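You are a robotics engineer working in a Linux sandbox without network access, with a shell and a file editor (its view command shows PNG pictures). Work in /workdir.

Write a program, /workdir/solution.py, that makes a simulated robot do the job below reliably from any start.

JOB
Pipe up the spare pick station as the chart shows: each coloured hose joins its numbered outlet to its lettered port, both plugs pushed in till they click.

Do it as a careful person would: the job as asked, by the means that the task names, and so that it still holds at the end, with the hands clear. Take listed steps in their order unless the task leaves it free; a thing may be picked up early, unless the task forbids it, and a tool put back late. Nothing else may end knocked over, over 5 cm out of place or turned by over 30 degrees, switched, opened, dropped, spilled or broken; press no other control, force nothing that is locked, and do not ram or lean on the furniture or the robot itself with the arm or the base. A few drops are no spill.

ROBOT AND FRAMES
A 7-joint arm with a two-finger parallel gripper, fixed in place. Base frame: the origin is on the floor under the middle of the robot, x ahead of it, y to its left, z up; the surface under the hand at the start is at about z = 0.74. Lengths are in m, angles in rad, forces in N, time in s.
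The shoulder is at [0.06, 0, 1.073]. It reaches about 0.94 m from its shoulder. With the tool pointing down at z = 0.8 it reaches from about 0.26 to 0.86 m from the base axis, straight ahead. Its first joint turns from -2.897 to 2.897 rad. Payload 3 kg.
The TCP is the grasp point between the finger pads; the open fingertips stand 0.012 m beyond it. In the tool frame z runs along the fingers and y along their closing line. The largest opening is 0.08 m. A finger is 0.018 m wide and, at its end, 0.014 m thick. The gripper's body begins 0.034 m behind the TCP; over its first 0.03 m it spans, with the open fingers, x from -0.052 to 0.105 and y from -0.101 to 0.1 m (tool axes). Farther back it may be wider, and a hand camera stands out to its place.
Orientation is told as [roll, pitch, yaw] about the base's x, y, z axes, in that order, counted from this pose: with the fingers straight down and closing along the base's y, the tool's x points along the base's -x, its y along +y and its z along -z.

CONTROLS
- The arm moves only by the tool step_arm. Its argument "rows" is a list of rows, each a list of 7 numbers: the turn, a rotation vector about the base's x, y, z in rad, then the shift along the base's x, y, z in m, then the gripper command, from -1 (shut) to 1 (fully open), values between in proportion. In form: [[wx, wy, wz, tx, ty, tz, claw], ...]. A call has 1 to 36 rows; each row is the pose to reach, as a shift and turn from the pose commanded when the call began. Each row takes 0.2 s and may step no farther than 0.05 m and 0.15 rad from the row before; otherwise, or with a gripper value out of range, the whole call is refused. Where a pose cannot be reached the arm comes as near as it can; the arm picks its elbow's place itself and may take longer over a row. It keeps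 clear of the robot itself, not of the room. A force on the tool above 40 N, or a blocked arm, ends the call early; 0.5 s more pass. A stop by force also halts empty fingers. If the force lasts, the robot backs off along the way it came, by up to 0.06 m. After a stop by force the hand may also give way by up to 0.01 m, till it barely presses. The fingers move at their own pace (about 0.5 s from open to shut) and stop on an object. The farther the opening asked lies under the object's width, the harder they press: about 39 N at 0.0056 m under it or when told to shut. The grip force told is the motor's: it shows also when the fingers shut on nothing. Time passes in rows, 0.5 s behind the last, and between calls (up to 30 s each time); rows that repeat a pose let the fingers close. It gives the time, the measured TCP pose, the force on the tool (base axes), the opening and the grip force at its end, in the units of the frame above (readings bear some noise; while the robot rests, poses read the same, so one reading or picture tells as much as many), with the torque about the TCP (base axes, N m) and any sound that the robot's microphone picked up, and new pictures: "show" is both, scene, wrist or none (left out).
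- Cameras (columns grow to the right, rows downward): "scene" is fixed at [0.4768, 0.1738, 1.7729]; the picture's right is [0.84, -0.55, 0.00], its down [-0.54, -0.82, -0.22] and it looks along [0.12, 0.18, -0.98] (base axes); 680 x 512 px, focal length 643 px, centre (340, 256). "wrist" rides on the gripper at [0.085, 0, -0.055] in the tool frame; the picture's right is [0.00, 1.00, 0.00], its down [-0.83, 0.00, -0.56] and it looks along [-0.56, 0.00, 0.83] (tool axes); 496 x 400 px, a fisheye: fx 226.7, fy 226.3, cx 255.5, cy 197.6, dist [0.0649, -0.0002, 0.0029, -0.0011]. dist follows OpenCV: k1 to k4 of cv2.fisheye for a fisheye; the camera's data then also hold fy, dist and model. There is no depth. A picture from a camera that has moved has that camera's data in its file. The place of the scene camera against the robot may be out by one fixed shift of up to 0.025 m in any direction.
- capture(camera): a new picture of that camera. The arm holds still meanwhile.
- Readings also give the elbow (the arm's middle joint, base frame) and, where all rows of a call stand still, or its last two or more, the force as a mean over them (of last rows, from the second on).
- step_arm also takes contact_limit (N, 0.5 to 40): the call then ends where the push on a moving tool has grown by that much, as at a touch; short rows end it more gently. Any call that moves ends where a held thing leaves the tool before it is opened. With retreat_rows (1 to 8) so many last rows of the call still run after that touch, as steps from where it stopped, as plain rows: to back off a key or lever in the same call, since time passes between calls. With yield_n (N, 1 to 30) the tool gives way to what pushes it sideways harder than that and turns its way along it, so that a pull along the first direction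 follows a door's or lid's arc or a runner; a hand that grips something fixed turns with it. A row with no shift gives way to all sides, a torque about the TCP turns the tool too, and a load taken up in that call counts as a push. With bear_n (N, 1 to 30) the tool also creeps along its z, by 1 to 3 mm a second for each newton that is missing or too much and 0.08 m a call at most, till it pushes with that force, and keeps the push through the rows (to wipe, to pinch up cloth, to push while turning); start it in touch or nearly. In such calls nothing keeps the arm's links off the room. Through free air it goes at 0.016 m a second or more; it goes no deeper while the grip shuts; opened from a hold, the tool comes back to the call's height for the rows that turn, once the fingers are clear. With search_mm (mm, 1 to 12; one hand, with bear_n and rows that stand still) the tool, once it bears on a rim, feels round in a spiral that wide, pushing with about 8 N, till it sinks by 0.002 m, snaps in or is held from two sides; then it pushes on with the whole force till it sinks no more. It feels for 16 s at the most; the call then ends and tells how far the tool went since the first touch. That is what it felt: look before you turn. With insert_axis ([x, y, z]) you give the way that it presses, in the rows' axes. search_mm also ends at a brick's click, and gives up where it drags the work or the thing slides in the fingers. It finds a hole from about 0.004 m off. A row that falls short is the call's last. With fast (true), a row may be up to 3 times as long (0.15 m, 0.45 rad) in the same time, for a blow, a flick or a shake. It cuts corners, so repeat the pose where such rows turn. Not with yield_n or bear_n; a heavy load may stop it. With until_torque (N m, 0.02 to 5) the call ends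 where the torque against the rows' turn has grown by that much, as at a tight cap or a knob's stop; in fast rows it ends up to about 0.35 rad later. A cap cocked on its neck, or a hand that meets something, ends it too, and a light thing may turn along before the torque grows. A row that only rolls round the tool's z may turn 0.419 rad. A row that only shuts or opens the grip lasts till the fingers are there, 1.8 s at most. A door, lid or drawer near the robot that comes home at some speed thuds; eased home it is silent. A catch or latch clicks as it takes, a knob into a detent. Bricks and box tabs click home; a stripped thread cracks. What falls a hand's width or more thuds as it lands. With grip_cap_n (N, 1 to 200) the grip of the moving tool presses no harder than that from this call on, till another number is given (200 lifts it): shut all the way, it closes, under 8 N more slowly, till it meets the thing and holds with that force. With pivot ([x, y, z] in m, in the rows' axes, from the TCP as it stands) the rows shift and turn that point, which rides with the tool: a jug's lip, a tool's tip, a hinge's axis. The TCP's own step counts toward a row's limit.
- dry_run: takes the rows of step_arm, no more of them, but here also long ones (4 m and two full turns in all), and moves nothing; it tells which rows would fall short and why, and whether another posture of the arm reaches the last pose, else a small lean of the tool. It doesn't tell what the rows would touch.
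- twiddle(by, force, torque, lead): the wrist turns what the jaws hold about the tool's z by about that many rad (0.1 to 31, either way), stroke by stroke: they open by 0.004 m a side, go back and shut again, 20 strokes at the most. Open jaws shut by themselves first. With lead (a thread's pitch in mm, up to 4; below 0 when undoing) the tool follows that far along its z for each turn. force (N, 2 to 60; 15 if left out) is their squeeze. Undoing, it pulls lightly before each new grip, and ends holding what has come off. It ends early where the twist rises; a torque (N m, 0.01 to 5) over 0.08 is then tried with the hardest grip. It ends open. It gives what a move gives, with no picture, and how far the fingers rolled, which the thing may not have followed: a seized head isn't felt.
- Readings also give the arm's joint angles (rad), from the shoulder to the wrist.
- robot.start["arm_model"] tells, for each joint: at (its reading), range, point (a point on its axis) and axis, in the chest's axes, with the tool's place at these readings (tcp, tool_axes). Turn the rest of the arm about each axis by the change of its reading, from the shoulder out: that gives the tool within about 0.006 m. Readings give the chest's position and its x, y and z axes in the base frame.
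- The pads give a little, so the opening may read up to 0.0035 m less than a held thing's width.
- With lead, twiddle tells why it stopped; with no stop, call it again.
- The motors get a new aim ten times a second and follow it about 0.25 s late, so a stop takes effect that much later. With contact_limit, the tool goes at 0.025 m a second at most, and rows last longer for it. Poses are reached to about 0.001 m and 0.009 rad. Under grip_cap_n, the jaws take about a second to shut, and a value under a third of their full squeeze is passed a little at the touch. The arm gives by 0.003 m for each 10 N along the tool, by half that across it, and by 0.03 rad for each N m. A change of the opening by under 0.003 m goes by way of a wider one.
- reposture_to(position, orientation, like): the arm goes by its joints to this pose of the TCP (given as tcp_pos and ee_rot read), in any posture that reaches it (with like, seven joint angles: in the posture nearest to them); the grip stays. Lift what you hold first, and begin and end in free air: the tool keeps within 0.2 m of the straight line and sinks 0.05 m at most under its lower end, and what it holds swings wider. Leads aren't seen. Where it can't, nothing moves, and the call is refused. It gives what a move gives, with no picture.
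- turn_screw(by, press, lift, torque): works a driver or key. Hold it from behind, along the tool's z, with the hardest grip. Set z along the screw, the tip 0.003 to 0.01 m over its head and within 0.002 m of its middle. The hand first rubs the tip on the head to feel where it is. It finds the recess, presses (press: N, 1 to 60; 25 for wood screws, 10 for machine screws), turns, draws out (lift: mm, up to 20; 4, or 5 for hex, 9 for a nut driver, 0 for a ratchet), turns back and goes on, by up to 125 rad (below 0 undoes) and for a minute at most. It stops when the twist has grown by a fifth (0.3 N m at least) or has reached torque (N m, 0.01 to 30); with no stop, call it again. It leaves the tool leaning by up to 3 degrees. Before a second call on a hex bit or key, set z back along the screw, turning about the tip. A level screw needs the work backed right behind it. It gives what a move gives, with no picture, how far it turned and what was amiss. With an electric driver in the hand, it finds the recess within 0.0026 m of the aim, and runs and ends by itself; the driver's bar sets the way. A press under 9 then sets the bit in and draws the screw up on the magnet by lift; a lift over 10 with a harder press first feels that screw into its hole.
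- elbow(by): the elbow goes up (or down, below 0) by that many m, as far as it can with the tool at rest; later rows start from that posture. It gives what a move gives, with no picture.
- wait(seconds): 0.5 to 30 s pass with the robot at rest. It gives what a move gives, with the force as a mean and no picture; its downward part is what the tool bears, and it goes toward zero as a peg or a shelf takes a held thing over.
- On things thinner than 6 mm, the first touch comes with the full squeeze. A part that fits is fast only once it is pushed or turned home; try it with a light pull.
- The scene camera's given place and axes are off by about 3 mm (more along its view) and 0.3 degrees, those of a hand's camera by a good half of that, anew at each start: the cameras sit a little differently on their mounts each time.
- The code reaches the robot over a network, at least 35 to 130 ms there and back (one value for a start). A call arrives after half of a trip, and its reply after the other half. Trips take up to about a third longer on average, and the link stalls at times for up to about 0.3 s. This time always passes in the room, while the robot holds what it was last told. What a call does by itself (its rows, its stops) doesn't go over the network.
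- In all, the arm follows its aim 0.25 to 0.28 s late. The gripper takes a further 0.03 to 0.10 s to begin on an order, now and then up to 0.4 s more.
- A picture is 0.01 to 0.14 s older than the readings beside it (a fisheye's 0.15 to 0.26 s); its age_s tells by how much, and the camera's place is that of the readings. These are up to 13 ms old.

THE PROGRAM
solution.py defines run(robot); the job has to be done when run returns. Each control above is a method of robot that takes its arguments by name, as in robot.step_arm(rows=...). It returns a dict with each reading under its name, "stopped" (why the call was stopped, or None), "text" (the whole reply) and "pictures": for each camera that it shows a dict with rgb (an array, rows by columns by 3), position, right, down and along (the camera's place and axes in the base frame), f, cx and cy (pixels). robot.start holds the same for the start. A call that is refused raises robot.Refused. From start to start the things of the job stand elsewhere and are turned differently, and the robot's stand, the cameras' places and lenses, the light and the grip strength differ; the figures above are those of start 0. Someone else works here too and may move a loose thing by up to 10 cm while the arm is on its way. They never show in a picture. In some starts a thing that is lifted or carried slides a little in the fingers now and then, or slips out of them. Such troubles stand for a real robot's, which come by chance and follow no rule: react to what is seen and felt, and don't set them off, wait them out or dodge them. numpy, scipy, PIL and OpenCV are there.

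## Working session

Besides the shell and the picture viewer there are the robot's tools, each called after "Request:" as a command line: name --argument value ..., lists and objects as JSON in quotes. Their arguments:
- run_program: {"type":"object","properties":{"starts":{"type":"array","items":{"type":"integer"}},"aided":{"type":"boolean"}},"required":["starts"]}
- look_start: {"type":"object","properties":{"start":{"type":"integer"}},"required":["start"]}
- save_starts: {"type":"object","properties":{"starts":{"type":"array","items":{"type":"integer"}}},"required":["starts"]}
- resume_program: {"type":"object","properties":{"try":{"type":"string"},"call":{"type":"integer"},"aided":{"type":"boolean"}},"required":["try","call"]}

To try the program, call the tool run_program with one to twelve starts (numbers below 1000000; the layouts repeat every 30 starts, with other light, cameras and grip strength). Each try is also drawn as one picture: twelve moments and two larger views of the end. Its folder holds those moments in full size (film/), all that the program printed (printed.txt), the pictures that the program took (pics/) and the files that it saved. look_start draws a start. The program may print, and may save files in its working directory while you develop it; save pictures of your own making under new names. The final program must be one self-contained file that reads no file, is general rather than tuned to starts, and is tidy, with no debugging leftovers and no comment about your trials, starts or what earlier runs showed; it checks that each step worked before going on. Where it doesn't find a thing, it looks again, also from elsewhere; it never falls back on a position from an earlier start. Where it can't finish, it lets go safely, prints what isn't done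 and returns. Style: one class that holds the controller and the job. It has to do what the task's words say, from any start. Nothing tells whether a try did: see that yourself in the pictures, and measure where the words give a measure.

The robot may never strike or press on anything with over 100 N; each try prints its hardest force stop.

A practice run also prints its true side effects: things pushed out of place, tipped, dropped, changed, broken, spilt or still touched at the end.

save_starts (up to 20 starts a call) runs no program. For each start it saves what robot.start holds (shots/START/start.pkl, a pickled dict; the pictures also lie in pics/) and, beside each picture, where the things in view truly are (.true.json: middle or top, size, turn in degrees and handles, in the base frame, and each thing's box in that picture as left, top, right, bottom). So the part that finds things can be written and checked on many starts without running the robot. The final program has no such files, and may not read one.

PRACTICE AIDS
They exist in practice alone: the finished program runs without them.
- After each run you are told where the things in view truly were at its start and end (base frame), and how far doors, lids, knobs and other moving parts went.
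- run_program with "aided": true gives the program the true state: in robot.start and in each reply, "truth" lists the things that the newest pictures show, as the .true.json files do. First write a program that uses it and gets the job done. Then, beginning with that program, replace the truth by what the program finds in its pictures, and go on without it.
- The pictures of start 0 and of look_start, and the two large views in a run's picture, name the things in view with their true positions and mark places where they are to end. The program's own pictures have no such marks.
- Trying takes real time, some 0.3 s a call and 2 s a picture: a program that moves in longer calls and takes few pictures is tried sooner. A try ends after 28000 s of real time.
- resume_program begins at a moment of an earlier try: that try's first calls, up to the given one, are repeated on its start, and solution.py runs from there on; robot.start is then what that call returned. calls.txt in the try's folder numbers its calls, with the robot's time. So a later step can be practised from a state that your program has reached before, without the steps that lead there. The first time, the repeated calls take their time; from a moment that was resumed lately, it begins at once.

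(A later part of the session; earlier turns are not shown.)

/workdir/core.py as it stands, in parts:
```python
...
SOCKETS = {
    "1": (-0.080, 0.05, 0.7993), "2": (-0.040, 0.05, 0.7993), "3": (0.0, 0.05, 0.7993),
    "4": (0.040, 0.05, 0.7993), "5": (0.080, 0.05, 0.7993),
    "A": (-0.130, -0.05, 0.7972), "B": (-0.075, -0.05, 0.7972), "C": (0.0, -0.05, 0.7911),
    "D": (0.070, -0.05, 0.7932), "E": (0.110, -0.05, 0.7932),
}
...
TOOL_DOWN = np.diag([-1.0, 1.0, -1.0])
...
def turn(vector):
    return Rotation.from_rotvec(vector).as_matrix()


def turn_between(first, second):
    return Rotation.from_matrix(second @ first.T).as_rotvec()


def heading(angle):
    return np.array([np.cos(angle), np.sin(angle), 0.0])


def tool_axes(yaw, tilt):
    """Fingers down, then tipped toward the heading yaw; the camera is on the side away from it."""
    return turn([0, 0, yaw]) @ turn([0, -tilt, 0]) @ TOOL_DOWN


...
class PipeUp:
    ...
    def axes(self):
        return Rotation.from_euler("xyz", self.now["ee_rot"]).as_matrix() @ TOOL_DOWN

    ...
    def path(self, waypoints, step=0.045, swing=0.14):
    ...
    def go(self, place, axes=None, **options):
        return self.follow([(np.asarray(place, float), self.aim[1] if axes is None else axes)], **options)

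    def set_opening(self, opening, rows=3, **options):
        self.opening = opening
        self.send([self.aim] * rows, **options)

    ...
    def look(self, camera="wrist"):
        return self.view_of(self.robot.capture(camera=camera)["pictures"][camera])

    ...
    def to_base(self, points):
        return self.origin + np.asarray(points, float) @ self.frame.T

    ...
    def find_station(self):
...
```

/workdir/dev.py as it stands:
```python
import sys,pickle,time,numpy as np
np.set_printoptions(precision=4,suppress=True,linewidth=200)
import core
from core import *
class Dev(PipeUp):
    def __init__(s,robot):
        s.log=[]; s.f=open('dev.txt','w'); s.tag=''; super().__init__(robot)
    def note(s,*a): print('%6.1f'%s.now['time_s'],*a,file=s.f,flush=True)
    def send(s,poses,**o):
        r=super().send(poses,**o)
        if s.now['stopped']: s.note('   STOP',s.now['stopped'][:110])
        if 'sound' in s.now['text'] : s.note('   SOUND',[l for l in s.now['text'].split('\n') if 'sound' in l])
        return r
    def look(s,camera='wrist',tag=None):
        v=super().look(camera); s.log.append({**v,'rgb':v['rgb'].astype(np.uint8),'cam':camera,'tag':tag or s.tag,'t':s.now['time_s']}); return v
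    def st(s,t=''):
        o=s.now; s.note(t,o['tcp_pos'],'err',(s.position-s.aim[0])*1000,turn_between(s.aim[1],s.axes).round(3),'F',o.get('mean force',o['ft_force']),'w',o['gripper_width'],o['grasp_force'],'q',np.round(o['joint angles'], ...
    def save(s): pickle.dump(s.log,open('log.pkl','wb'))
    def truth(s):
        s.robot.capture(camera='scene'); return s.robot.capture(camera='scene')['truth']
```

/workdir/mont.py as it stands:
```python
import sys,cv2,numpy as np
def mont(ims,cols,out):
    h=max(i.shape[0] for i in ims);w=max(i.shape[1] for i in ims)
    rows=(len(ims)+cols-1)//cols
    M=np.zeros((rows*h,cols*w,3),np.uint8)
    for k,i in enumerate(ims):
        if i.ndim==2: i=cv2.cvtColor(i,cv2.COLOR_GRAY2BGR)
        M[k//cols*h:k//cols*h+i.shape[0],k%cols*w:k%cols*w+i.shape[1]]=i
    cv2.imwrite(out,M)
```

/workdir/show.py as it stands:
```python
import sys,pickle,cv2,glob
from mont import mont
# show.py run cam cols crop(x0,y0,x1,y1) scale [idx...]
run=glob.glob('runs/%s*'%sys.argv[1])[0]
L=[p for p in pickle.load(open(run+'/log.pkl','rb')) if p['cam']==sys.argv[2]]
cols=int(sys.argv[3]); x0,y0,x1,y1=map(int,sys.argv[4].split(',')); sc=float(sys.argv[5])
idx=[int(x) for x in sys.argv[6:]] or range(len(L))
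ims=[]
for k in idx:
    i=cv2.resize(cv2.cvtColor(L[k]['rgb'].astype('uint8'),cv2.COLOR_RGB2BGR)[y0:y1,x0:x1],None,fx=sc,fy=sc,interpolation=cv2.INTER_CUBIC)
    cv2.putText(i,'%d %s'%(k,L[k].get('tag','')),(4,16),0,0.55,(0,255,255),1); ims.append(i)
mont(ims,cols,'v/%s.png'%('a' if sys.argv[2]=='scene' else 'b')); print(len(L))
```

View /workdir/start0/pics/000_scene.png

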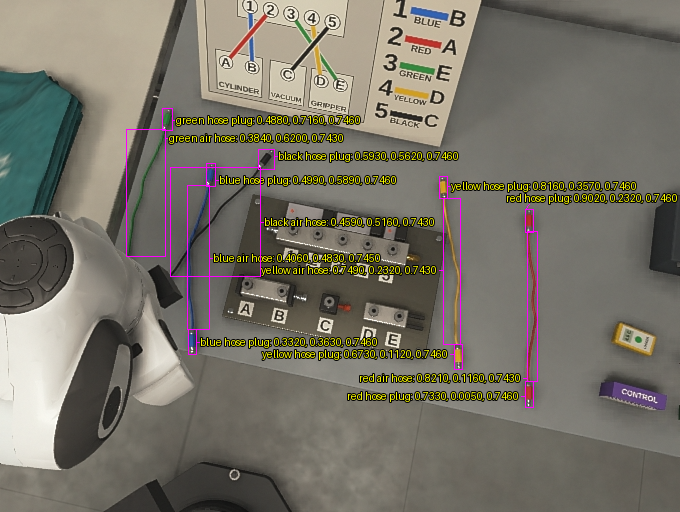

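View /workdir/start0/pics/000_wrist.png

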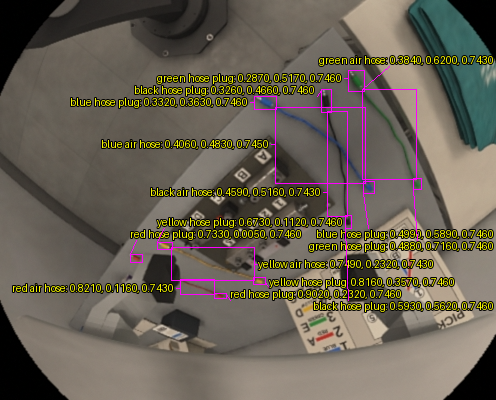

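```bash
cd /workdir; ls runs runs/007*; cat runs/007*/dev.txt | cut -c1-200 | tail -50; cat runs/007*/printed.txt | head -30; cat cam.py; cat ex1.py; cat t_plug.py
```

```text
runs:
003_start27
004_start27
005_start21
006_start0
006_start12
006_start16
007_start21

runs/007_start21:
calls.txt
dev.txt
film
film.png
log.pkl
pics
printed.txt
solution.py
  27.8  [0.5487, 0.1348, 0.8232] err [ 0.2927 -0.2588 -0.6462] [0.001 0.002 0.001] F [-0.3, 0.1, -0.5] w 0.0107 19.9 q [ 0.11  0.34  0.09  2.4   1.81  0.55 -2.56]
  27.8 e [-0.2366  0.22    0.6441]
  28.9  [0.5484, 0.1357, 0.8244] err [ 0.2293  0.4212 -0.0903] [-0.     0.003  0.001] F [0.2, 0.2, -0.5] w 0.0107 20.1 q [ 0.11  0.34  0.09  2.4   1.81  0.54 -2.56]
  28.9 e [ 0.0908 -0.6327 -0.5356]
  30.0  [0.5487, 0.1347, 0.8237] err [ 0.4385  0.0539 -0.2547] [-0.     0.003  0.001] F [0.5, -0.1, -0.8] w 0.0107 19.8 q [ 0.11  0.34  0.09  2.4   1.81  0.55 -2.56]
  30.0 e [-0.2092  0.3673  0.1644]
  31.0  [0.5486, 0.1348, 0.8237] err [ 0.5476 -0.2133 -0.4191] [-0.     0.003  0.001] F [1.7, 0.0, -0.4] w 0.0107 19.6 q [ 0.11  0.34  0.09  2.4   1.81  0.55 -2.56]
  32.2 depth -1.7 [0.5487, 0.1349, 0.8226] err [ 0.6476 -0.1133 -0.5191] [-0.     0.003  0.001] F [0.31, -0.37, -0.43] w 0.0107 19.8 q [ 0.11  0.34  0.09  2.4   1.82  0.55 -2.56]
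  33.4 depth -0.7 [0.5487, 0.1347, 0.8216] err [ 0.6476 -0.3133 -0.5191] [-0.     0.003  0.001] F [-0.07, 0.12, 0.08] w 0.0107 20.0 q [ 0.11  0.34  0.09  2.4   1.82  0.55 -2.57]
  34.5 depth 0.2 [0.5488, 0.1348, 0.8207] err [ 0.7476 -0.2133 -0.4191] [-0.     0.003  0.001] F [0.13, -0.07, 0.09] w 0.0107 20.8 q [ 0.11  0.35  0.09  2.39  1.82  0.55 -2.57]
  35.7 depth 1.1 [0.549, 0.135, 0.8197] err [ 0.9476 -0.0133 -0.4191] [0.001 0.002 0.001] F [0.86, 0.44, 0.17] w 0.0106 19.8 q [ 0.11  0.35  0.09  2.39  1.82  0.55 -2.58]
  36.9 depth 1.9 [0.549, 0.135, 0.8189] err [ 0.9476 -0.0133 -0.2191] [0.001 0.002 0.001] F [0.7, 0.16, 0.68] w 0.0106 19.5 q [ 0.11  0.35  0.09  2.39  1.82  0.55 -2.58]
  38.0 depth 2.1 [0.5489, 0.135, 0.8187] err [ 0.8476 -0.0133  0.5809] [0.003 0.    0.001] F [2.9, 0.9, 2.07] w 0.0106 19.9 q [ 0.11  0.35  0.09  2.39  1.83  0.55 -2.58]
  39.2 depth 2.9 [0.549, 0.135, 0.8179] err [ 0.9476 -0.0133  0.7809] [ 0.004 -0.002 -0.   ] F [2.67, 0.9, 2.98] w 0.0106 19.5 q [ 0.11  0.36  0.09  2.39  1.83  0.55 -2.59]
  40.3 depth 3.2 [0.549, 0.135, 0.8176] err [ 0.9476 -0.0133  1.4809] [ 0.004 -0.002 -0.   ] F [2.32, 0.6, 4.16] w 0.0106 20.0 q [ 0.11  0.36  0.09  2.39  1.83  0.55 -2.59]
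  41.5 depth 4.5 [0.5488, 0.135, 0.8163] err [ 0.7476 -0.0133  1.1809] [ 0.004 -0.001  0.001] F [2.28, 1.57, 3.96] w 0.0106 20.3 q [ 0.11  0.36  0.09  2.39  1.84  0.55 -2.59]
  42.7 depth 4.5 [0.5488, 0.1349, 0.8163] err [ 0.7476 -0.1133  2.1809] [ 0.004 -0.001  0.001] F [2.13, 1.06, 4.54] w 0.0106 20.2 q [ 0.11  0.36  0.09  2.39  1.84  0.55 -2.59]
  43.9 depth 5.2 [0.5488, 0.1348, 0.8156] err [ 0.7476 -0.2133  2.4809] [ 0.005 -0.001  0.001] F [1.99, 0.96, 5.84] w 0.0106 20.3 q [ 0.11  0.36  0.09  2.39  1.84  0.55 -2.6 ]
  45.0 depth 5.4 [0.5487, 0.1348, 0.8154] err [ 0.6476 -0.2133  3.2809] [ 0.005 -0.001  0.001] F [1.82, 0.9, 7.18] w 0.0106 20.0 q [ 0.11  0.36  0.09  2.39  1.84  0.55 -2.6 ]
  46.2 depth 6.0 [0.5489, 0.135, 0.8148] err [ 0.8476 -0.0133  3.6809] [ 0.005 -0.001  0.001] F [1.0, 1.04, 9.03] w 0.0106 20.1 q [ 0.11  0.36  0.09  2.39  1.84  0.55 -2.6 ]
  47.4 depth 6.8 [0.5487, 0.1349, 0.814] err [ 0.6476 -0.1133  3.8809] [ 0.006 -0.004  0.002] F [0.75, 1.33, 11.43] w 0.0106 19.3 q [ 0.11  0.37  0.09  2.39  1.84  0.56 -2.6 ]
  48.6 depth 7.0 [0.5487, 0.1348, 0.8138] err [ 0.6476 -0.2133  4.6809] [ 0.006 -0.004  0.002] F [0.55, 1.22, 12.71] w 0.0106 20.2 q [ 0.11  0.37  0.09  2.39  1.84  0.56 -2.6 ]
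  49.7 depth 7.6 [0.5488, 0.1348, 0.8132] err [ 0.7476 -0.2133  5.0809] [ 0.008 -0.005  0.002] F [0.09, 0.97, 14.78] w 0.0106 20.3 q [ 0.11  0.37  0.09  2.38  1.85  0.56 -2.61]
  50.9 depth 7.8 [0.5488, 0.1348, 0.813] err [ 0.7476 -0.2133  5.8809] [ 0.008 -0.005  0.002] F [0.03, 1.57, 15.57] w 0.0106 19.6 q [ 0.11  0.37  0.09  2.38  1.85  0.56 -2.61]
  52.1 depth 10.3 [0.5487, 0.1348, 0.8105] err [ 0.6476 -0.2133  4.3809] [ 0.006 -0.004  0.002] F [1.38, 1.22, 11.52] w 0.0106 19.8 q [ 0.11  0.38  0.09  2.38  1.85  0.56 -2.62]
  53.2 depth 11.1 [0.5487, 0.1348, 0.8097] err [ 0.6476 -0.2133  4.5809] [ 0.006 -0.004  0.004] F [0.97, 1.52, 11.64] w 0.0106 20.3 q [ 0.11  0.38  0.09  2.38  1.85  0.56 -2.62]
  54.4 depth 11.5 [0.5487, 0.1347, 0.8093] err [ 0.6476 -0.3133  5.1809] [ 0.007 -0.006  0.002] F [0.33, 1.45, 15.39] w 0.0106 19.7 q [ 0.11  0.38  0.09  2.38  1.86  0.56 -2.62]
  54.4 time_s: 54.4
tcp_pos: [0.5487, 0.1347, 0.8093]
ee_rot: [-0.002, -0.775, 1.051]
ft_force: [0.2, 2.0, 15.8]
mean force: [0.33, 1.45, 15.39]
torque: [0.15, -0.13, -0.03]
gripper_width: 0.0106
grasp_force: 19.7
joint angles: [0.106, 0.38, 0.086, 2.381, 1.857, 0.56, -2.621]
elbow: [0.251, 0.0264, 1.3318]
joints allow a turn about the tool's z of: [4.712, -1.047]
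chest position: [-0.0004, 0.0, 1.073]
chest axes: [[1.0, 0.0, 0.0003], [0.0, 1.0, 0.0], [-0.0003, 0.0, 1.0]]
  55.6 depth 11.5 [0.5488, 0.1348, 0.8093] err [ 0.7476 -0.2133  4.1809] [ 0.007 -0.002  0.003] F [-1.01, 0.76, 12.41] w 0.0106 20.6 q [ 0.11  0.38  0.09  2.38  1.85  0.56 -2.62]
  56.8 depth 11.5 [0.5488, 0.1348, 0.8093] err [ 0.7476 -0.2133  3.1809] [ 0.006 -0.002  0.003] F [-0.18, 0.78, 9.26] w 0.0106 19.7 q [ 0.11  0.38  0.09  2.38  1.85  0.56 -2.62]
  58.0 depth 11.5 [0.5488, 0.1348, 0.8093] err [ 0.7476 -0.2133  2.1809] [ 0.004 -0.001  0.001] F [0.32, 0.52, 6.09] w 0.0106 19.8 q [ 0.11  0.38  0.09  2.38  1.85  0.56 -2.61]
  59.1 depth 11.5 [0.5487, 0.1348, 0.8093] err [ 0.6476 -0.2133  1.1809] [ 0.005 -0.003  0.002] F [2.74, 1.39, 5.79] w 0.0106 19.9 q [ 0.11  0.38  0.09  2.38  1.85  0.56 -2.62]
  60.3 depth 11.5 [0.5487, 0.1348, 0.8093] err [ 0.6476 -0.2133  0.1809] [ 0.002 -0.001 -0.   ] F [4.08, 1.29, 1.44] w 0.0106 20.4 q [ 0.11  0.38  0.09  2.38  1.85  0.55 -2.61]
  61.4 depth 11.5 [0.5487, 0.1348, 0.8093] err [ 0.6476 -0.2133 -0.8191] [ 0.002 -0.001 -0.   ] F [4.09, 1.03, 0.8] w 0.0106 19.9 q [ 0.11  0.38  0.09  2.38  1.85  0.55 -2.61]
  62.6 depth 11.4 [0.5486, 0.1347, 0.8094] err [ 0.5476 -0.3133 -1.7191] [0.002 0.001 0.001] F [4.6, 0.9, -1.79] w 0.0106 20.3 q [ 0.11  0.38  0.09  2.38  1.85  0.55 -2.61]
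  63.7 depth 11.5 [0.5486, 0.1347, 0.8094] err [ 0.5476 -0.3133 -2.7191] [-0.001  0.005 -0.001] F [3.9, 0.47, -6.23] w 0.0106 19.9 q [ 0.11  0.38  0.09  2.38  1.85  0.55 -2.6 ]
  64.9 depth 11.5 [0.5486, 0.1348, 0.8094] err [ 0.5476 -0.2133 -3.7191] [-0.002  0.006 -0.001] F [3.95, 0.5, -8.4] w 0.0106 20.0 q [ 0.11  0.38  0.09  2.38  1.84  0.55 -2.6 ]
  66.0 depth 11.4 [0.5486, 0.1348, 0.8095] err [ 0.5476 -0.2133 -4.6191] [-0.004  0.007 -0.002] F [4.4, 0.61, -11.01] w 0.0106 19.2 q [ 0.11  0.38  0.09  2.38  1.84  0.54 -2.6 ]
import numpy as np, cv2, pickle
np.set_printoptions(precision=4,suppress=True,linewidth=200)
def axes(p): 
    M=np.array([p['right'],p['down'],p['along']],float); u,_,v=np.linalg.svd(M); return u@v
def proj(p,X):
    c=(np.asarray(X,float)-p['position'])@axes(p).T
    if p.get('model')=='fisheye':
        r=np.hypot(c[...,0],c[...,1]); t=np.arctan2(r,c[...,2]); k=p['dist']
        td=t*(1+k[0]*t**2+k[1]*t**4+k[2]*t**6+k[3]*t**8); s=td/np.maximum(r,1e-9)
        return np.stack([p['cx']+p['f']*c[...,0]*s,p['cy']+p['fy']*c[...,1]*s],-1)
    return np.stack([p['cx']+p['f']*c[...,0]/c[...,2],p['cy']+p['f']*c[...,1]/c[...,2]],-1)
def rays(p,uv):
    uv=np.asarray(uv,float); x=(uv[...,0]-p['cx'])/p['f']; y=(uv[...,1]-p['cy'])/p.get('fy',p['f'])
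    if p.get('model')=='fisheye':
        td=np.hypot(x,y); t=td.copy(); k=p['dist']
        for _ in range(12): t=td/(1+k[0]*t**2+k[1]*t**4+k[2]*t**6+k[3]*t**8)
        s=np.sin(t)/np.maximum(td,1e-9); d=np.stack([x*s,y*s,np.cos(t)],-1)
    else:
        d=np.stack([x,y,np.ones_like(x)],-1); d/=np.linalg.norm(d,axis=-1,keepdims=True)
    return d@axes(p)
def plane_view(p,o,ex,ey,xr,yr,res):
    xs=np.arange(xr[0],xr[1],res); ys=np.arange(yr[0],yr[1],res)
    X=o+xs[None,:,None]*ex+ys[:,None,None]*ey
    uv=proj(p,X).astype(np.float32)
    return cv2.remap(cv2.cvtColor(p['rgb'],cv2.COLOR_RGB2BGR),uv[...,0],uv[...,1],cv2.INTER_CUBIC)
def grid(im,xr,yr,res,step=0.01):
    im=im.copy(); o=im.copy()
    for x in np.arange(np.ceil(xr[0]/step)*step,xr[1],step):
        c=int(round((x-xr[0])/res)); cv2.line(o,(c,0),(c,im.shape[0]),(0,255,255),1)
    for y in np.arange(np.ceil(yr[0]/step)*step,yr[1],step):
        c=int(round((y-yr[0])/res)); cv2.line(o,(0,c),(im.shape[1],c),(0,255,255),1)
    im=cv2.addWeighted(im,0.75,o,0.25,0)
    for x in np.arange(np.ceil(xr[0]/step/2)*step*2,xr[1],step*2): cv2.putText(im,'%d'%round(x*1000),(int((x-xr[0])/res)-10,12),0,0.4,(0,0,255),1)
    for y in np.arange(np.ceil(yr[0]/step/2)*step*2,yr[1],step*2): cv2.putText(im,'%d'%round(y*1000),(0,int((y-yr[0])/res)+4),0,0.4,(0,0,255),1)
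    return im
from kin import *
C=pickle.load(open('coarse.pkl','rb')); P=Rz(-np.pi/4)
K=Kin(pickle.load(open('shots/0/start.pkl','rb')))
def ch(q): return '.' if q is None else str(min(9,int(abs(q[2])/0.2)))
print('lean az (plate frame) 0..345 step 15; 0=right 90=back 180=left 270=front')
for s in (0,1,14,7,10,12,8):
    o=np.array([C[s][1][1],C[s][1][2],0]); line='%2d '%s
    for n,(u,v) in dict(o1=(-.08,.05),o3=(0,.05),o5=(.08,.05),A=(-.13,-.05),C=(0,-.05),E=(.11,-.05)).items():
        line+=n+' '
        for az in range(0,360,15):
            a=np.radians(az-45); R=ori(a+np.pi,np.radians(43)); p=o+P@[u,v,0.83]+0.009*np.array([np.cos(a),np.sin(a),0])
            line+=ch(K.solve(p,R))+('|' if az%90==75 else '')
        line+=' '
    print(line)
print('pick: tip az')
for s in (0,1,14,7,10,12,8):
    o=np.array([C[s][1][1],C[s][1][2],0]); line='%2d '%s
    for n,(u,v) in dict(L=(-.27,.03),R=(.29,.0),Ln=(-.27,-.08),Lf=(-.27,.2),Rn=(.28,-.08),Rf=(.28,.2)).items():
        line+=n+' '
        for az in range(0,360,15):
            a=np.radians(az-45); R=ori(a+np.pi,-np.radians(46)); p=o+P@[u,v,0.78]
            line+=ch(K.solve(p,R))+('|' if az%90==75 else '')
        line+=' '
    print(line)
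from core import *
import pickle,json,time,glob
np.set_printoptions(precision=1,suppress=True,linewidth=200)
class R: pass
M,pose,E=pickle.load(open('ba.pkl','rb'))
for r_,s in enumerate((0,12,16)):
    r=R(); r.start=pickle.load(open(f'shots/{s}/start.pkl','rb')); a=PipeUp(r); a.mount_error=E[r_]; a.origin=np.array([*pose[r_][:2],0]); a.frame=turn([0,0,pose[r_][2]])
    V=[a.view_of(p) for p in pickle.load(open(f'runs/006_start{s}/log.pkl','rb'))]
    T={}
    for c in ['scene','wrist']:
        for t in json.load(open(f'shots/{s}/pics/000_{c}.true.json'))['things']:
            if 'plug' in t['name']: T[tuple(t['centre'])]=t
    for col in ('blue','black','green','red','yellow'):
        vi=(1,0) if col in ('blue','black','green') else (9,0)
        t0=time.time(); F=a.spot_plugs(V[vi[0]],col); t1=time.time()
        for sc,m,ax in F[:4]:
            m2,ax2,lk=a.fit_plug([V[k] for k in vi],col,m,ax)
            m3,ax3,lk3=a.fit_plug([V[vi[0]]],col,m,ax,True)
            t=min(T.values(),key=lambda t:np.linalg.norm(t['centre']-m2))
            e=m2+0.0025*ax2-t['centre']; 
            print(s,col,'%.2f'%sc,(a.to_station(m)[:2]*1000).round(),t['name'][:5],'err',e*1000,'yaw %.1f pitch %.1f'%((np.degrees(np.arctan2(ax2[1],ax2[0]))-t['yaw'])%180-90,np.degrees(ax2[2])),'lk %.2f'%lk,'| single',(m3+0.0025*ax3-t['centre'])*1000,'%.2f'%lk3,'dir %.0f'%((ax2@a.frame)[1]),'%.1fs'%(time.time()-t0))
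```

```bash
cd /workdir; python3 -c "
import pickle,numpy as np
np.set_printoptions(precision=3,suppress=True,linewidth=200)
s=pickle.load(open('shots/0/start.pkl','rb'))
print(s.keys())
for k,v in s['arm_model'].items(): print(k,v)
C=pickle.load(open('coarse.pkl','rb'))
for k in sorted(C): print(k,np.array(C[k][1][1:3]),end='; ')
"
cat > solution.py <<'E'
import sys; sys.path.insert(0,'/workdir')
from dev import *
def run(robot):
    a=Dev(robot)
    try: job(a,robot)
    finally: a.save()
def rows(a,poses):
    p0,R0=a.aim
    return [[*map(float,turn_between(R0,R)),*map(float,p-p0),1.0] for p,R in poses]
def show(a,t,r): a.note(t,{k:v for k,v in r.items() if k not in('pictures','truth')})
def job(a,robot):
    a.note(a.find_station(),a.origin,a.mount_error)
    T=robot.start['truth']
    a.go(a.position+[0,0,0.1])
    t0=time.time()
    show(a,'dry ok',robot.dry_run(rows=rows(a,[(a.position+[0.05,0,0],a.axes)])))
    show(a,'dry far',robot.dry_run(rows=rows(a,[(a.position+[0.05,0,0],a.axes),(a.position+[0.8,0,0],a.axes)])))
    show(a,'dry turn',robot.dry_run(rows=rows(a,[(a.position,turn([0,0,k*1.0])@a.axes) for k in range(1,6)])))
    a.note('dry time',time.time()-t0)
    a.st()
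    R=tool_axes(0.5,-0.3); p=np.array([0.5,0.1,0.98])
    try:
        r=robot.reposture_to(position=list(p),orientation=list(Rotation.from_matrix(R@TOOL_DOWN).as_euler('xyz')),like=[0.2,0.2,0,2,0,1,0]); show(a,'rep',r); a.now=r; a.aim=(p,R)
    except robot.Refused as e: a.note('refused',e)
    pl=sorted([t for t in T if t['name']=='red hose plug'],key=lambda t:t['centre'][0])[0]
    c=np.array(pl['centre']); hd=np.radians(pl['yaw']+90); ax=-heading(hd)
    t=np.radians(46)
    R=tool_axes(hd,-t); p=c-ax*0.0085; p[2]=0.756
    a.opening=0.03
    a.go(p+[0,0,0.06],R); a.go(p+[0,0,0.004],R,rest=1)
    a.go(p,R,rest=1); a.st(); a.look()
    a.set_opening(0); a.st('grip'); a.look()
    tip=a.axes.T@(c+ax*0.0195-a.position); axis=a.axes.T@ax; a.note('tip',tip,axis)
    phi=np.arctan2(axis[0],axis[2]); tip[1]=0
    a.go(p+[0,0,0.1]); 
    S=a.to_base(SOCKETS['E']); R=tool_axes(np.radians(285-45+180),phi)
    a.go(S+[0,0,0.05]-R@tip,R,step=0.03); a.st()
    a.go(S+[0.003,0,0.002]-R@tip,R,step=0.015,rest=1); a.st(); a.look()
    a.send([a.aim]*3,bear_n=22,search_mm=5,insert_axis=[0,0,-1]); show(a,'search',a.now); a.st('depth %.1f'%((S-(a.position+a.axes@tip))[2]*1000))
    a.look()
    a.send([a.aim]*3); a.st('depth %.1f'%((S-(a.position+a.axes@tip))[2]*1000));  show(a,'after',a.now)
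    a.set_opening(0.022); a.go(a.aim[0]-a.axes[:,2]*0.05); a.look(); a.go(a.aim[0]+[0,0,0.15]); a.look('scene')
E
```

```text
dict_keys(['stopped', 'text', 'time_s', 'tcp_pos', 'ee_rot', 'ft_force', 'torque', 'gripper_width', 'grasp_force', 'joint angles', 'elbow', 'chest position', 'chest axes', 'pictures', 'arm_model'])
at [0.8779, -0.2892, 0.00401, 2.37086, 0.00122, 1.05994, 0.88122]
range [[-2.86234, 2.86234], [-1.72788, 1.72788], [-2.86234, 2.86234], [0.10472, 3.03687], [-2.86234, 2.86234], [-0.57596, 3.12414], [-3.64774, 2.07694]]
point [[0.06, 0.0, 0.0], [0.06, 0.0, 0.0], [0.0024, -0.0694, 0.3029], [0.0527, -0.0083, 0.3264], [0.2914, 0.2813, 0.2106], [0.2914, 0.2813, 0.2106], [0.3474, 0.3492, 0.1036]]
axis [[0.0, 0.0, 1.0], [-0.7694, 0.6388, 0.0], [-0.1822, -0.2195, 0.9585], [-0.7718, 0.6358, -0.0011], [0.5551, 0.673, -0.4889], [-0.7715, 0.6363, -0.0001], [0.0, -0.0001, -1.0]]
slides [False, False, False, False, False, False, False]
tcp [0.3474, 0.3492, 0.0036]
tool_axes [[-1.0, 0.0, 0.0], [0.0, 1.0, -0.0001], [0.0, -0.0001, -1.0]]
0 [0.578 0.328]; 1 [0.548 0.362]; 2 [0.44  0.258]; 3 [0.508 0.326]; 4 [0.442 0.326]; 5 [0.442 0.182]; 6 [0.506 0.256]; 7 [0.512 0.186]; 8 [0.474 0.148]; 9 [0.438 0.188]; 10 [0.404 0.288]; 11 [0.478 0.222]; 12 [0.402 0.22 ]; 13 [0.544 0.29 ]; 14 [0.514 0.322]; 15 [0.548 0.292]; 16 [0.438 0.184]; 17 [0.44 0.19]; 18 [0.406 0.286]; 19 [0.438 0.182]; 20 [0.512 0.184]; 21 [0.51  0.252]; 22 [0.442 0.186]; 23 [0.438 0.258]; 24 [0.406 0.222]; 25 [0.442 0.324]; 26 [0.51  0.324]; 27 [0.508 0.322]; 28 [0.474 0.29 ]; 29 [0.508 0.324]; 
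```

Request:
run_program --starts '[21]' --aided true

```text
start 21: the program ran to its end; ended at 40 s after 33 calls; force stops 0; side effects: none; picture: runs/008_start21/film.png
truly, at the start (base frame, m): blue air hose middle [0.396, 0.422, 0.743]; blue hose plug middle [0.498, 0.52, 0.746], turned -43.0 degrees; blue hose plug middle [0.302, 0.316, 0.746], turned -43.0 degrees; red air hose middle [0.794, 0.11, 0.743]; red hose plug middle [0.916, 0.182, 0.746], turned -62.0 degrees; red hose plug middle [0.667, 0.048, 0.746], turned -62.0 degrees; green air hose middle [0.453, 0.492, 0.744]; green hose plug middle [0.548, 0.597, 0.746], turned -41.0 degrees; green hose plug middle [0.373, 0.377, 0.746], turned -33.0 degrees; yellow air hose middle [0.688, 0.128, 0.743]; yellow hose plug middle [0.763, 0.248, 0.746], turned -34.0 degrees; yellow hose plug middle [0.606, 0.013, 0.746], turned -34.0 degrees; black air hose middle [0.412, 0.516, 0.743]; black hose plug middle [0.512, 0.617, 0.746], turned -43.0 degrees; black hose plug middle [0.319, 0.409, 0.746], turned -43.0 degrees
truly, at the end (base frame, m): blue air hose middle [0.396, 0.422, 0.743]; blue hose plug middle [0.498, 0.52, 0.746], turned -43.0 degrees; blue hose plug middle [0.302, 0.316, 0.746], turned -43.0 degrees; red air hose middle [0.641, 0.186, 0.814]; red hose plug middle [0.754, 0.236, 0.751], turned -75.0 degrees; red hose plug middle [0.554, 0.144, 0.802], turned -6.0 degrees; green air hose middle [0.453, 0.492, 0.744]; green hose plug middle [0.548, 0.597, 0.746], turned -41.0 degrees; green hose plug middle [0.373, 0.377, 0.746], turned -33.0 degrees; yellow air hose middle [0.686, 0.13, 0.743]; yellow hose plug middle [0.753, 0.255, 0.746], turned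 -29.0 degrees; yellow hose plug middle [0.606, 0.013, 0.746], turned -34.0 degrees; black air hose middle [0.412, 0.516, 0.743]; black hose plug middle [0.512, 0.617, 0.746], turned -43.0 degrees; black hose plug middle [0.319, 0.409, 0.746], turned -43.0 degrees
```

```bash
cd /workdir; cut -c1-1200 runs/008*/dev.txt; python3 show.py 008 scene 1 100,100,600,450 1.6
```

```text
  14.4 87 [0.511  0.2571 0.0002] [ 0.002  -0.0002  0.0021  0.0014 -0.0057  0.0015]
  16.0 dry ok {'stopped': None, 'text': 'every row is in reach', 'every row is in reach': ''}
  16.0 dry far {'stopped': None, 'text': 'would fall short: row 2 (row 2: the arm is stretched; short by 0.517 m and 0.0 rad; no clear posture reaches the last pose from here)', 'would fall short': 'row 2 (row 2: the arm is stretched; short by 0.517 m and 0.0 rad; no clear posture reaches the last pose from here)'}
  16.0 dry turn {'stopped': None, 'text': 'would fall short: row 3, 4 (row 3: joint 2, 7 at its end (1 is at the shoulder); short by 0.0 m and 0.576 rad; another posture of the arm reaches the last pose)', 'would fall short': 'row 3, 4 (row 3: joint 2, 7 at its end (1 is at the shoulder); short by 0.0 m and 0.576 rad; another posture of the arm reaches the last pose)'}
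  16.0 dry time 0.750340461730957
  16.0  [0.5381, 0.2337, 0.9894] err [-0.2 -0.7  0.5] [ 0.004 -0.003 -0.   ] F [-0.4, 0.3, -0.2] w 0.0802 0.0 q [ 0.44  0.05  0.01  2.23  0.    0.86 -2.06]
  16.0 rep {'stopped': None, 'text': 'time_s: 19.4\ntcp_pos: [0.5006, 0.0999, 0.9803]\nee_rot: [-0.002, 0.302, 0.498]\nft_force: [0.1, 0.5, 0.0]\ntorque: [0.0, 0.0, -0.01]\ngripper_width: 0.0802\ngrasp_force: 0.0\njoint angles: [0.34, -0.005, -0.091, 2.281, -0.08, 1.161, -0.202]\nelbow: [0.1409, 0.0219, 1.3899]\nchest position: [-0.0001, 0.0, 1.073]\nchest axes: [[1.0, 0.0, 0.0], [0.0, 1.0, 0.0], [0.0, 0.0, 1.0]]', 'time_s': 19.4, 'tcp_pos': [0.5006, 0.0999, 0.9803], 'ee_rot': [-0.002, 0.302, 0.498], 'ft_force': [0.1, 0.5, 0.0], 'torque': [0.0, 0.0, -0.01], 'gripper_width': 0.0802, 'grasp_force': 0.0, 'joint angles': [0.34, -0.005, -0.091, 2.281, -0.08, 1.161, -0.202], 'elbow': [0.1409, 0.0219, 1.3899], 'chest position': [-0.0001, 0.0, 1.073], 'chest axes': [[1.0, 0.0, 0.0], [0.0, 1.0, 0.0], [0.0, 0.0, 1.0]]}
  23.3  [0.6748, 0.0517, 0.7551] err [ 0.2949 -0.2905 -0.9   ] [-0.     0.    -0.004] F [0.9, 0.1, 0.1] w 0.0297 0.2 q [ 0.21  1.24 -0.08  0.91 -0.17  1.76 -0.3 ]
  24.7 grip [0.6748, 0.0517, 0.7551] err [ 0.2949 -0.2905 -0.9   ] [-0.     0.    -0.004] F [-0.24, 0.05, 0.02] w 0.0107 20.1 q [ 0.21  1.24 -0.08  0.91 -0.17  1.76 -0.3 ]
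  24.7 tip [0.013  0.0003 0.0266] [ 0.6945 -0.0037  0.7194]
  28.9  [0.5492, 0.1366, 0.8709] err [ 0.3183  0.5298 -0.5825] [-0.002  0.001 -0.   ] F [0.6, 0.0, -0.7] w 0.0106 20.2 q [-0.65  0.32  0.88  2.44  1.61  0.34 -2.44]
  30.7  [0.5522, 0.1365, 0.8239] err [0.3183 0.4298 0.4175] [ 0.    -0.     0.002] F [-0.2, 0.3, 0.1] w 0.0106 20.1 q [-0.59  0.49  0.8   2.36  1.73  0.27 -2.65]
  34.5    STOP stopped in row 3: it sank and bears again, or is held from two sides; the commanded pose is now the measured o
  34.5 search {'stopped': 'stopped in row 3: it sank and bears again, or is held from two sides; the commanded pose is now the measured one', 'text': "time_s: 34.5\ntcp_pos: [0.5501, 0.1358, 0.8098]\nee_rot: [0.013, -0.799, 1.049]\nft_force: [-1.6, -0.2, 2.2]\nmean force: [-1.62, 0.48, 8.38]\ntorque: [0.02, 0.01, -0.03]\ngripper_width: 0.0106\ngrasp_force: 19.6\njoint angles: [-0.586, 0.536, 0.777, 2.353, 1.768, 0.305, -2.733]\nelbow: [0.2703, -0.0676, 1.3142]\njoints allow a turn about the tool's z of: [6.283, -0.873]\nthe tool went since the first touch: [-0.0021, -0.0003, -0.0105]\nchest position: [-0.0002, -0.0001, 1.073]\nchest axes: [[1.0, 0.0, 0.0001], [0.0, 1.0, 0.0001], [-0.0001, -0.0001, 1.0]]\nheard: snap\nstopped in row 3: it sank and bears again, or is held from two sides; the commanded pose is now the measured one", 'time_s': 34.5, 'tcp_pos': [0.5501, 0.1358, 0.8098], 'ee_rot': [0.013, -0.799, 1.049], 'ft_force': [-1.6, -0.2, 2.2], 'mean force': [-1.62, 0.48, 8.38], 'torque': [0.02, 0.01, -0.03], 'gripper_width': 0.0106, 'grasp_force': 19.6, 'joint angles': [-0.586, 0.536, 0.777, 2.353, 1.768, 0.305, -2.733], 'elbow': [0.2703, -0.0676, 1.3142], "joints allow a turn ab
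  34.5 depth 11.4 [0.5501, 0.1358, 0.8098] err [0. 0. 0.] [0. 0. 0.] F [-1.62, 0.48, 8.38] w 0.0106 19.6 q [-0.59  0.54  0.78  2.35  1.77  0.3  -2.73]
  35.7 depth 11.4 [0.5501, 0.1358, 0.8098] err [0. 0. 0.] [0. 0. 0.] F [-0.95, -0.4, 0.1] w 0.0106 19.6 q [-0.59  0.54  0.78  2.35  1.77  0.31 -2.73]
  35.7 after {'stopped': None, 'text': "time_s: 35.7\ntcp_pos: [0.5501, 0.1358, 0.8098]\nee_rot: [0.013, -0.799, 1.049]\nft_force: [-1.0, -0.5, -0.5]\nmean force: [-0.95, -0.4, 0.1]\ntorque: [0.04, -0.01, 0.01]\ngripper_width: 0.0106\ngrasp_force: 19.6\njoint angles: [-0.586, 0.536, 0.777, 2.353, 1.768, 0.307, -2.731]\nelbow: [0.2681, -0.0706, 1.3157]\njoints allow a turn about the tool's z of: [6.283, -0.873]\nchest position: [-0.0001, 0.0, 1.073]\nchest axes: [[1.0, 0.0, 0.0], [0.0, 1.0, 0.0], [0.0, 0.0, 1.0]]", 'time_s': 35.7, 'tcp_pos': [0.5501, 0.1358, 0.8098], 'ee_rot': [0.013, -0.799, 1.049], 'ft_force': [-1.0, -0.5, -0.5], 'mean force': [-0.95, -0.4, 0.1], 'torque': [0.04, -0.01, 0.01], 'gripper_width': 0.0106, 'grasp_force': 19.6, 'joint angles': [-0.586, 0.536, 0.777, 2.353, 1.768, 0.307, -2.731], 'elbow': [0.2681, -0.0706, 1.3157], "joints allow a turn about the tool's z of": [6.283, -0.873], 'chest position': [-0.0001, 0.0, 1.073], 'chest axes': [[1.0, 0.0, 0.0], [0.0, 1.0, 0.0], [0.0, 0.0, 1.0]]}
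1
```

View /workdir/v/a.png

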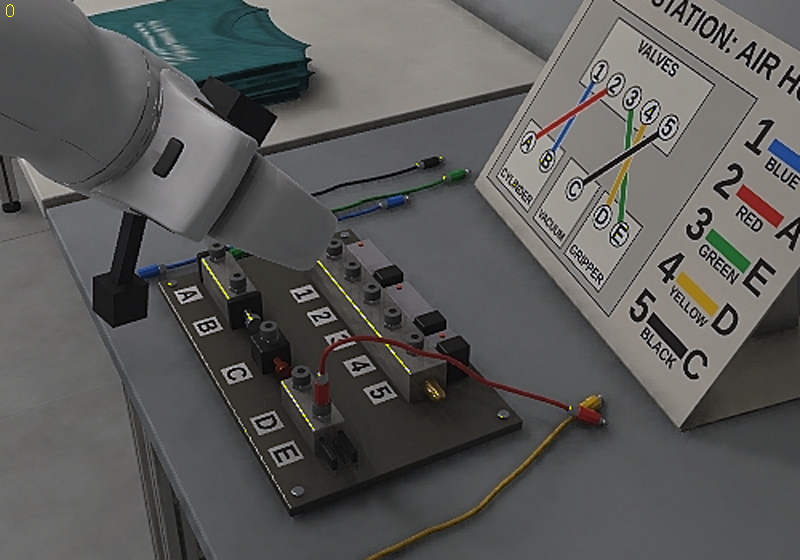

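```bash
cd /workdir
python3 show.py 008 wrist 3 156,110,356,330 2.2 5 6 7 8
```

```text
10
```

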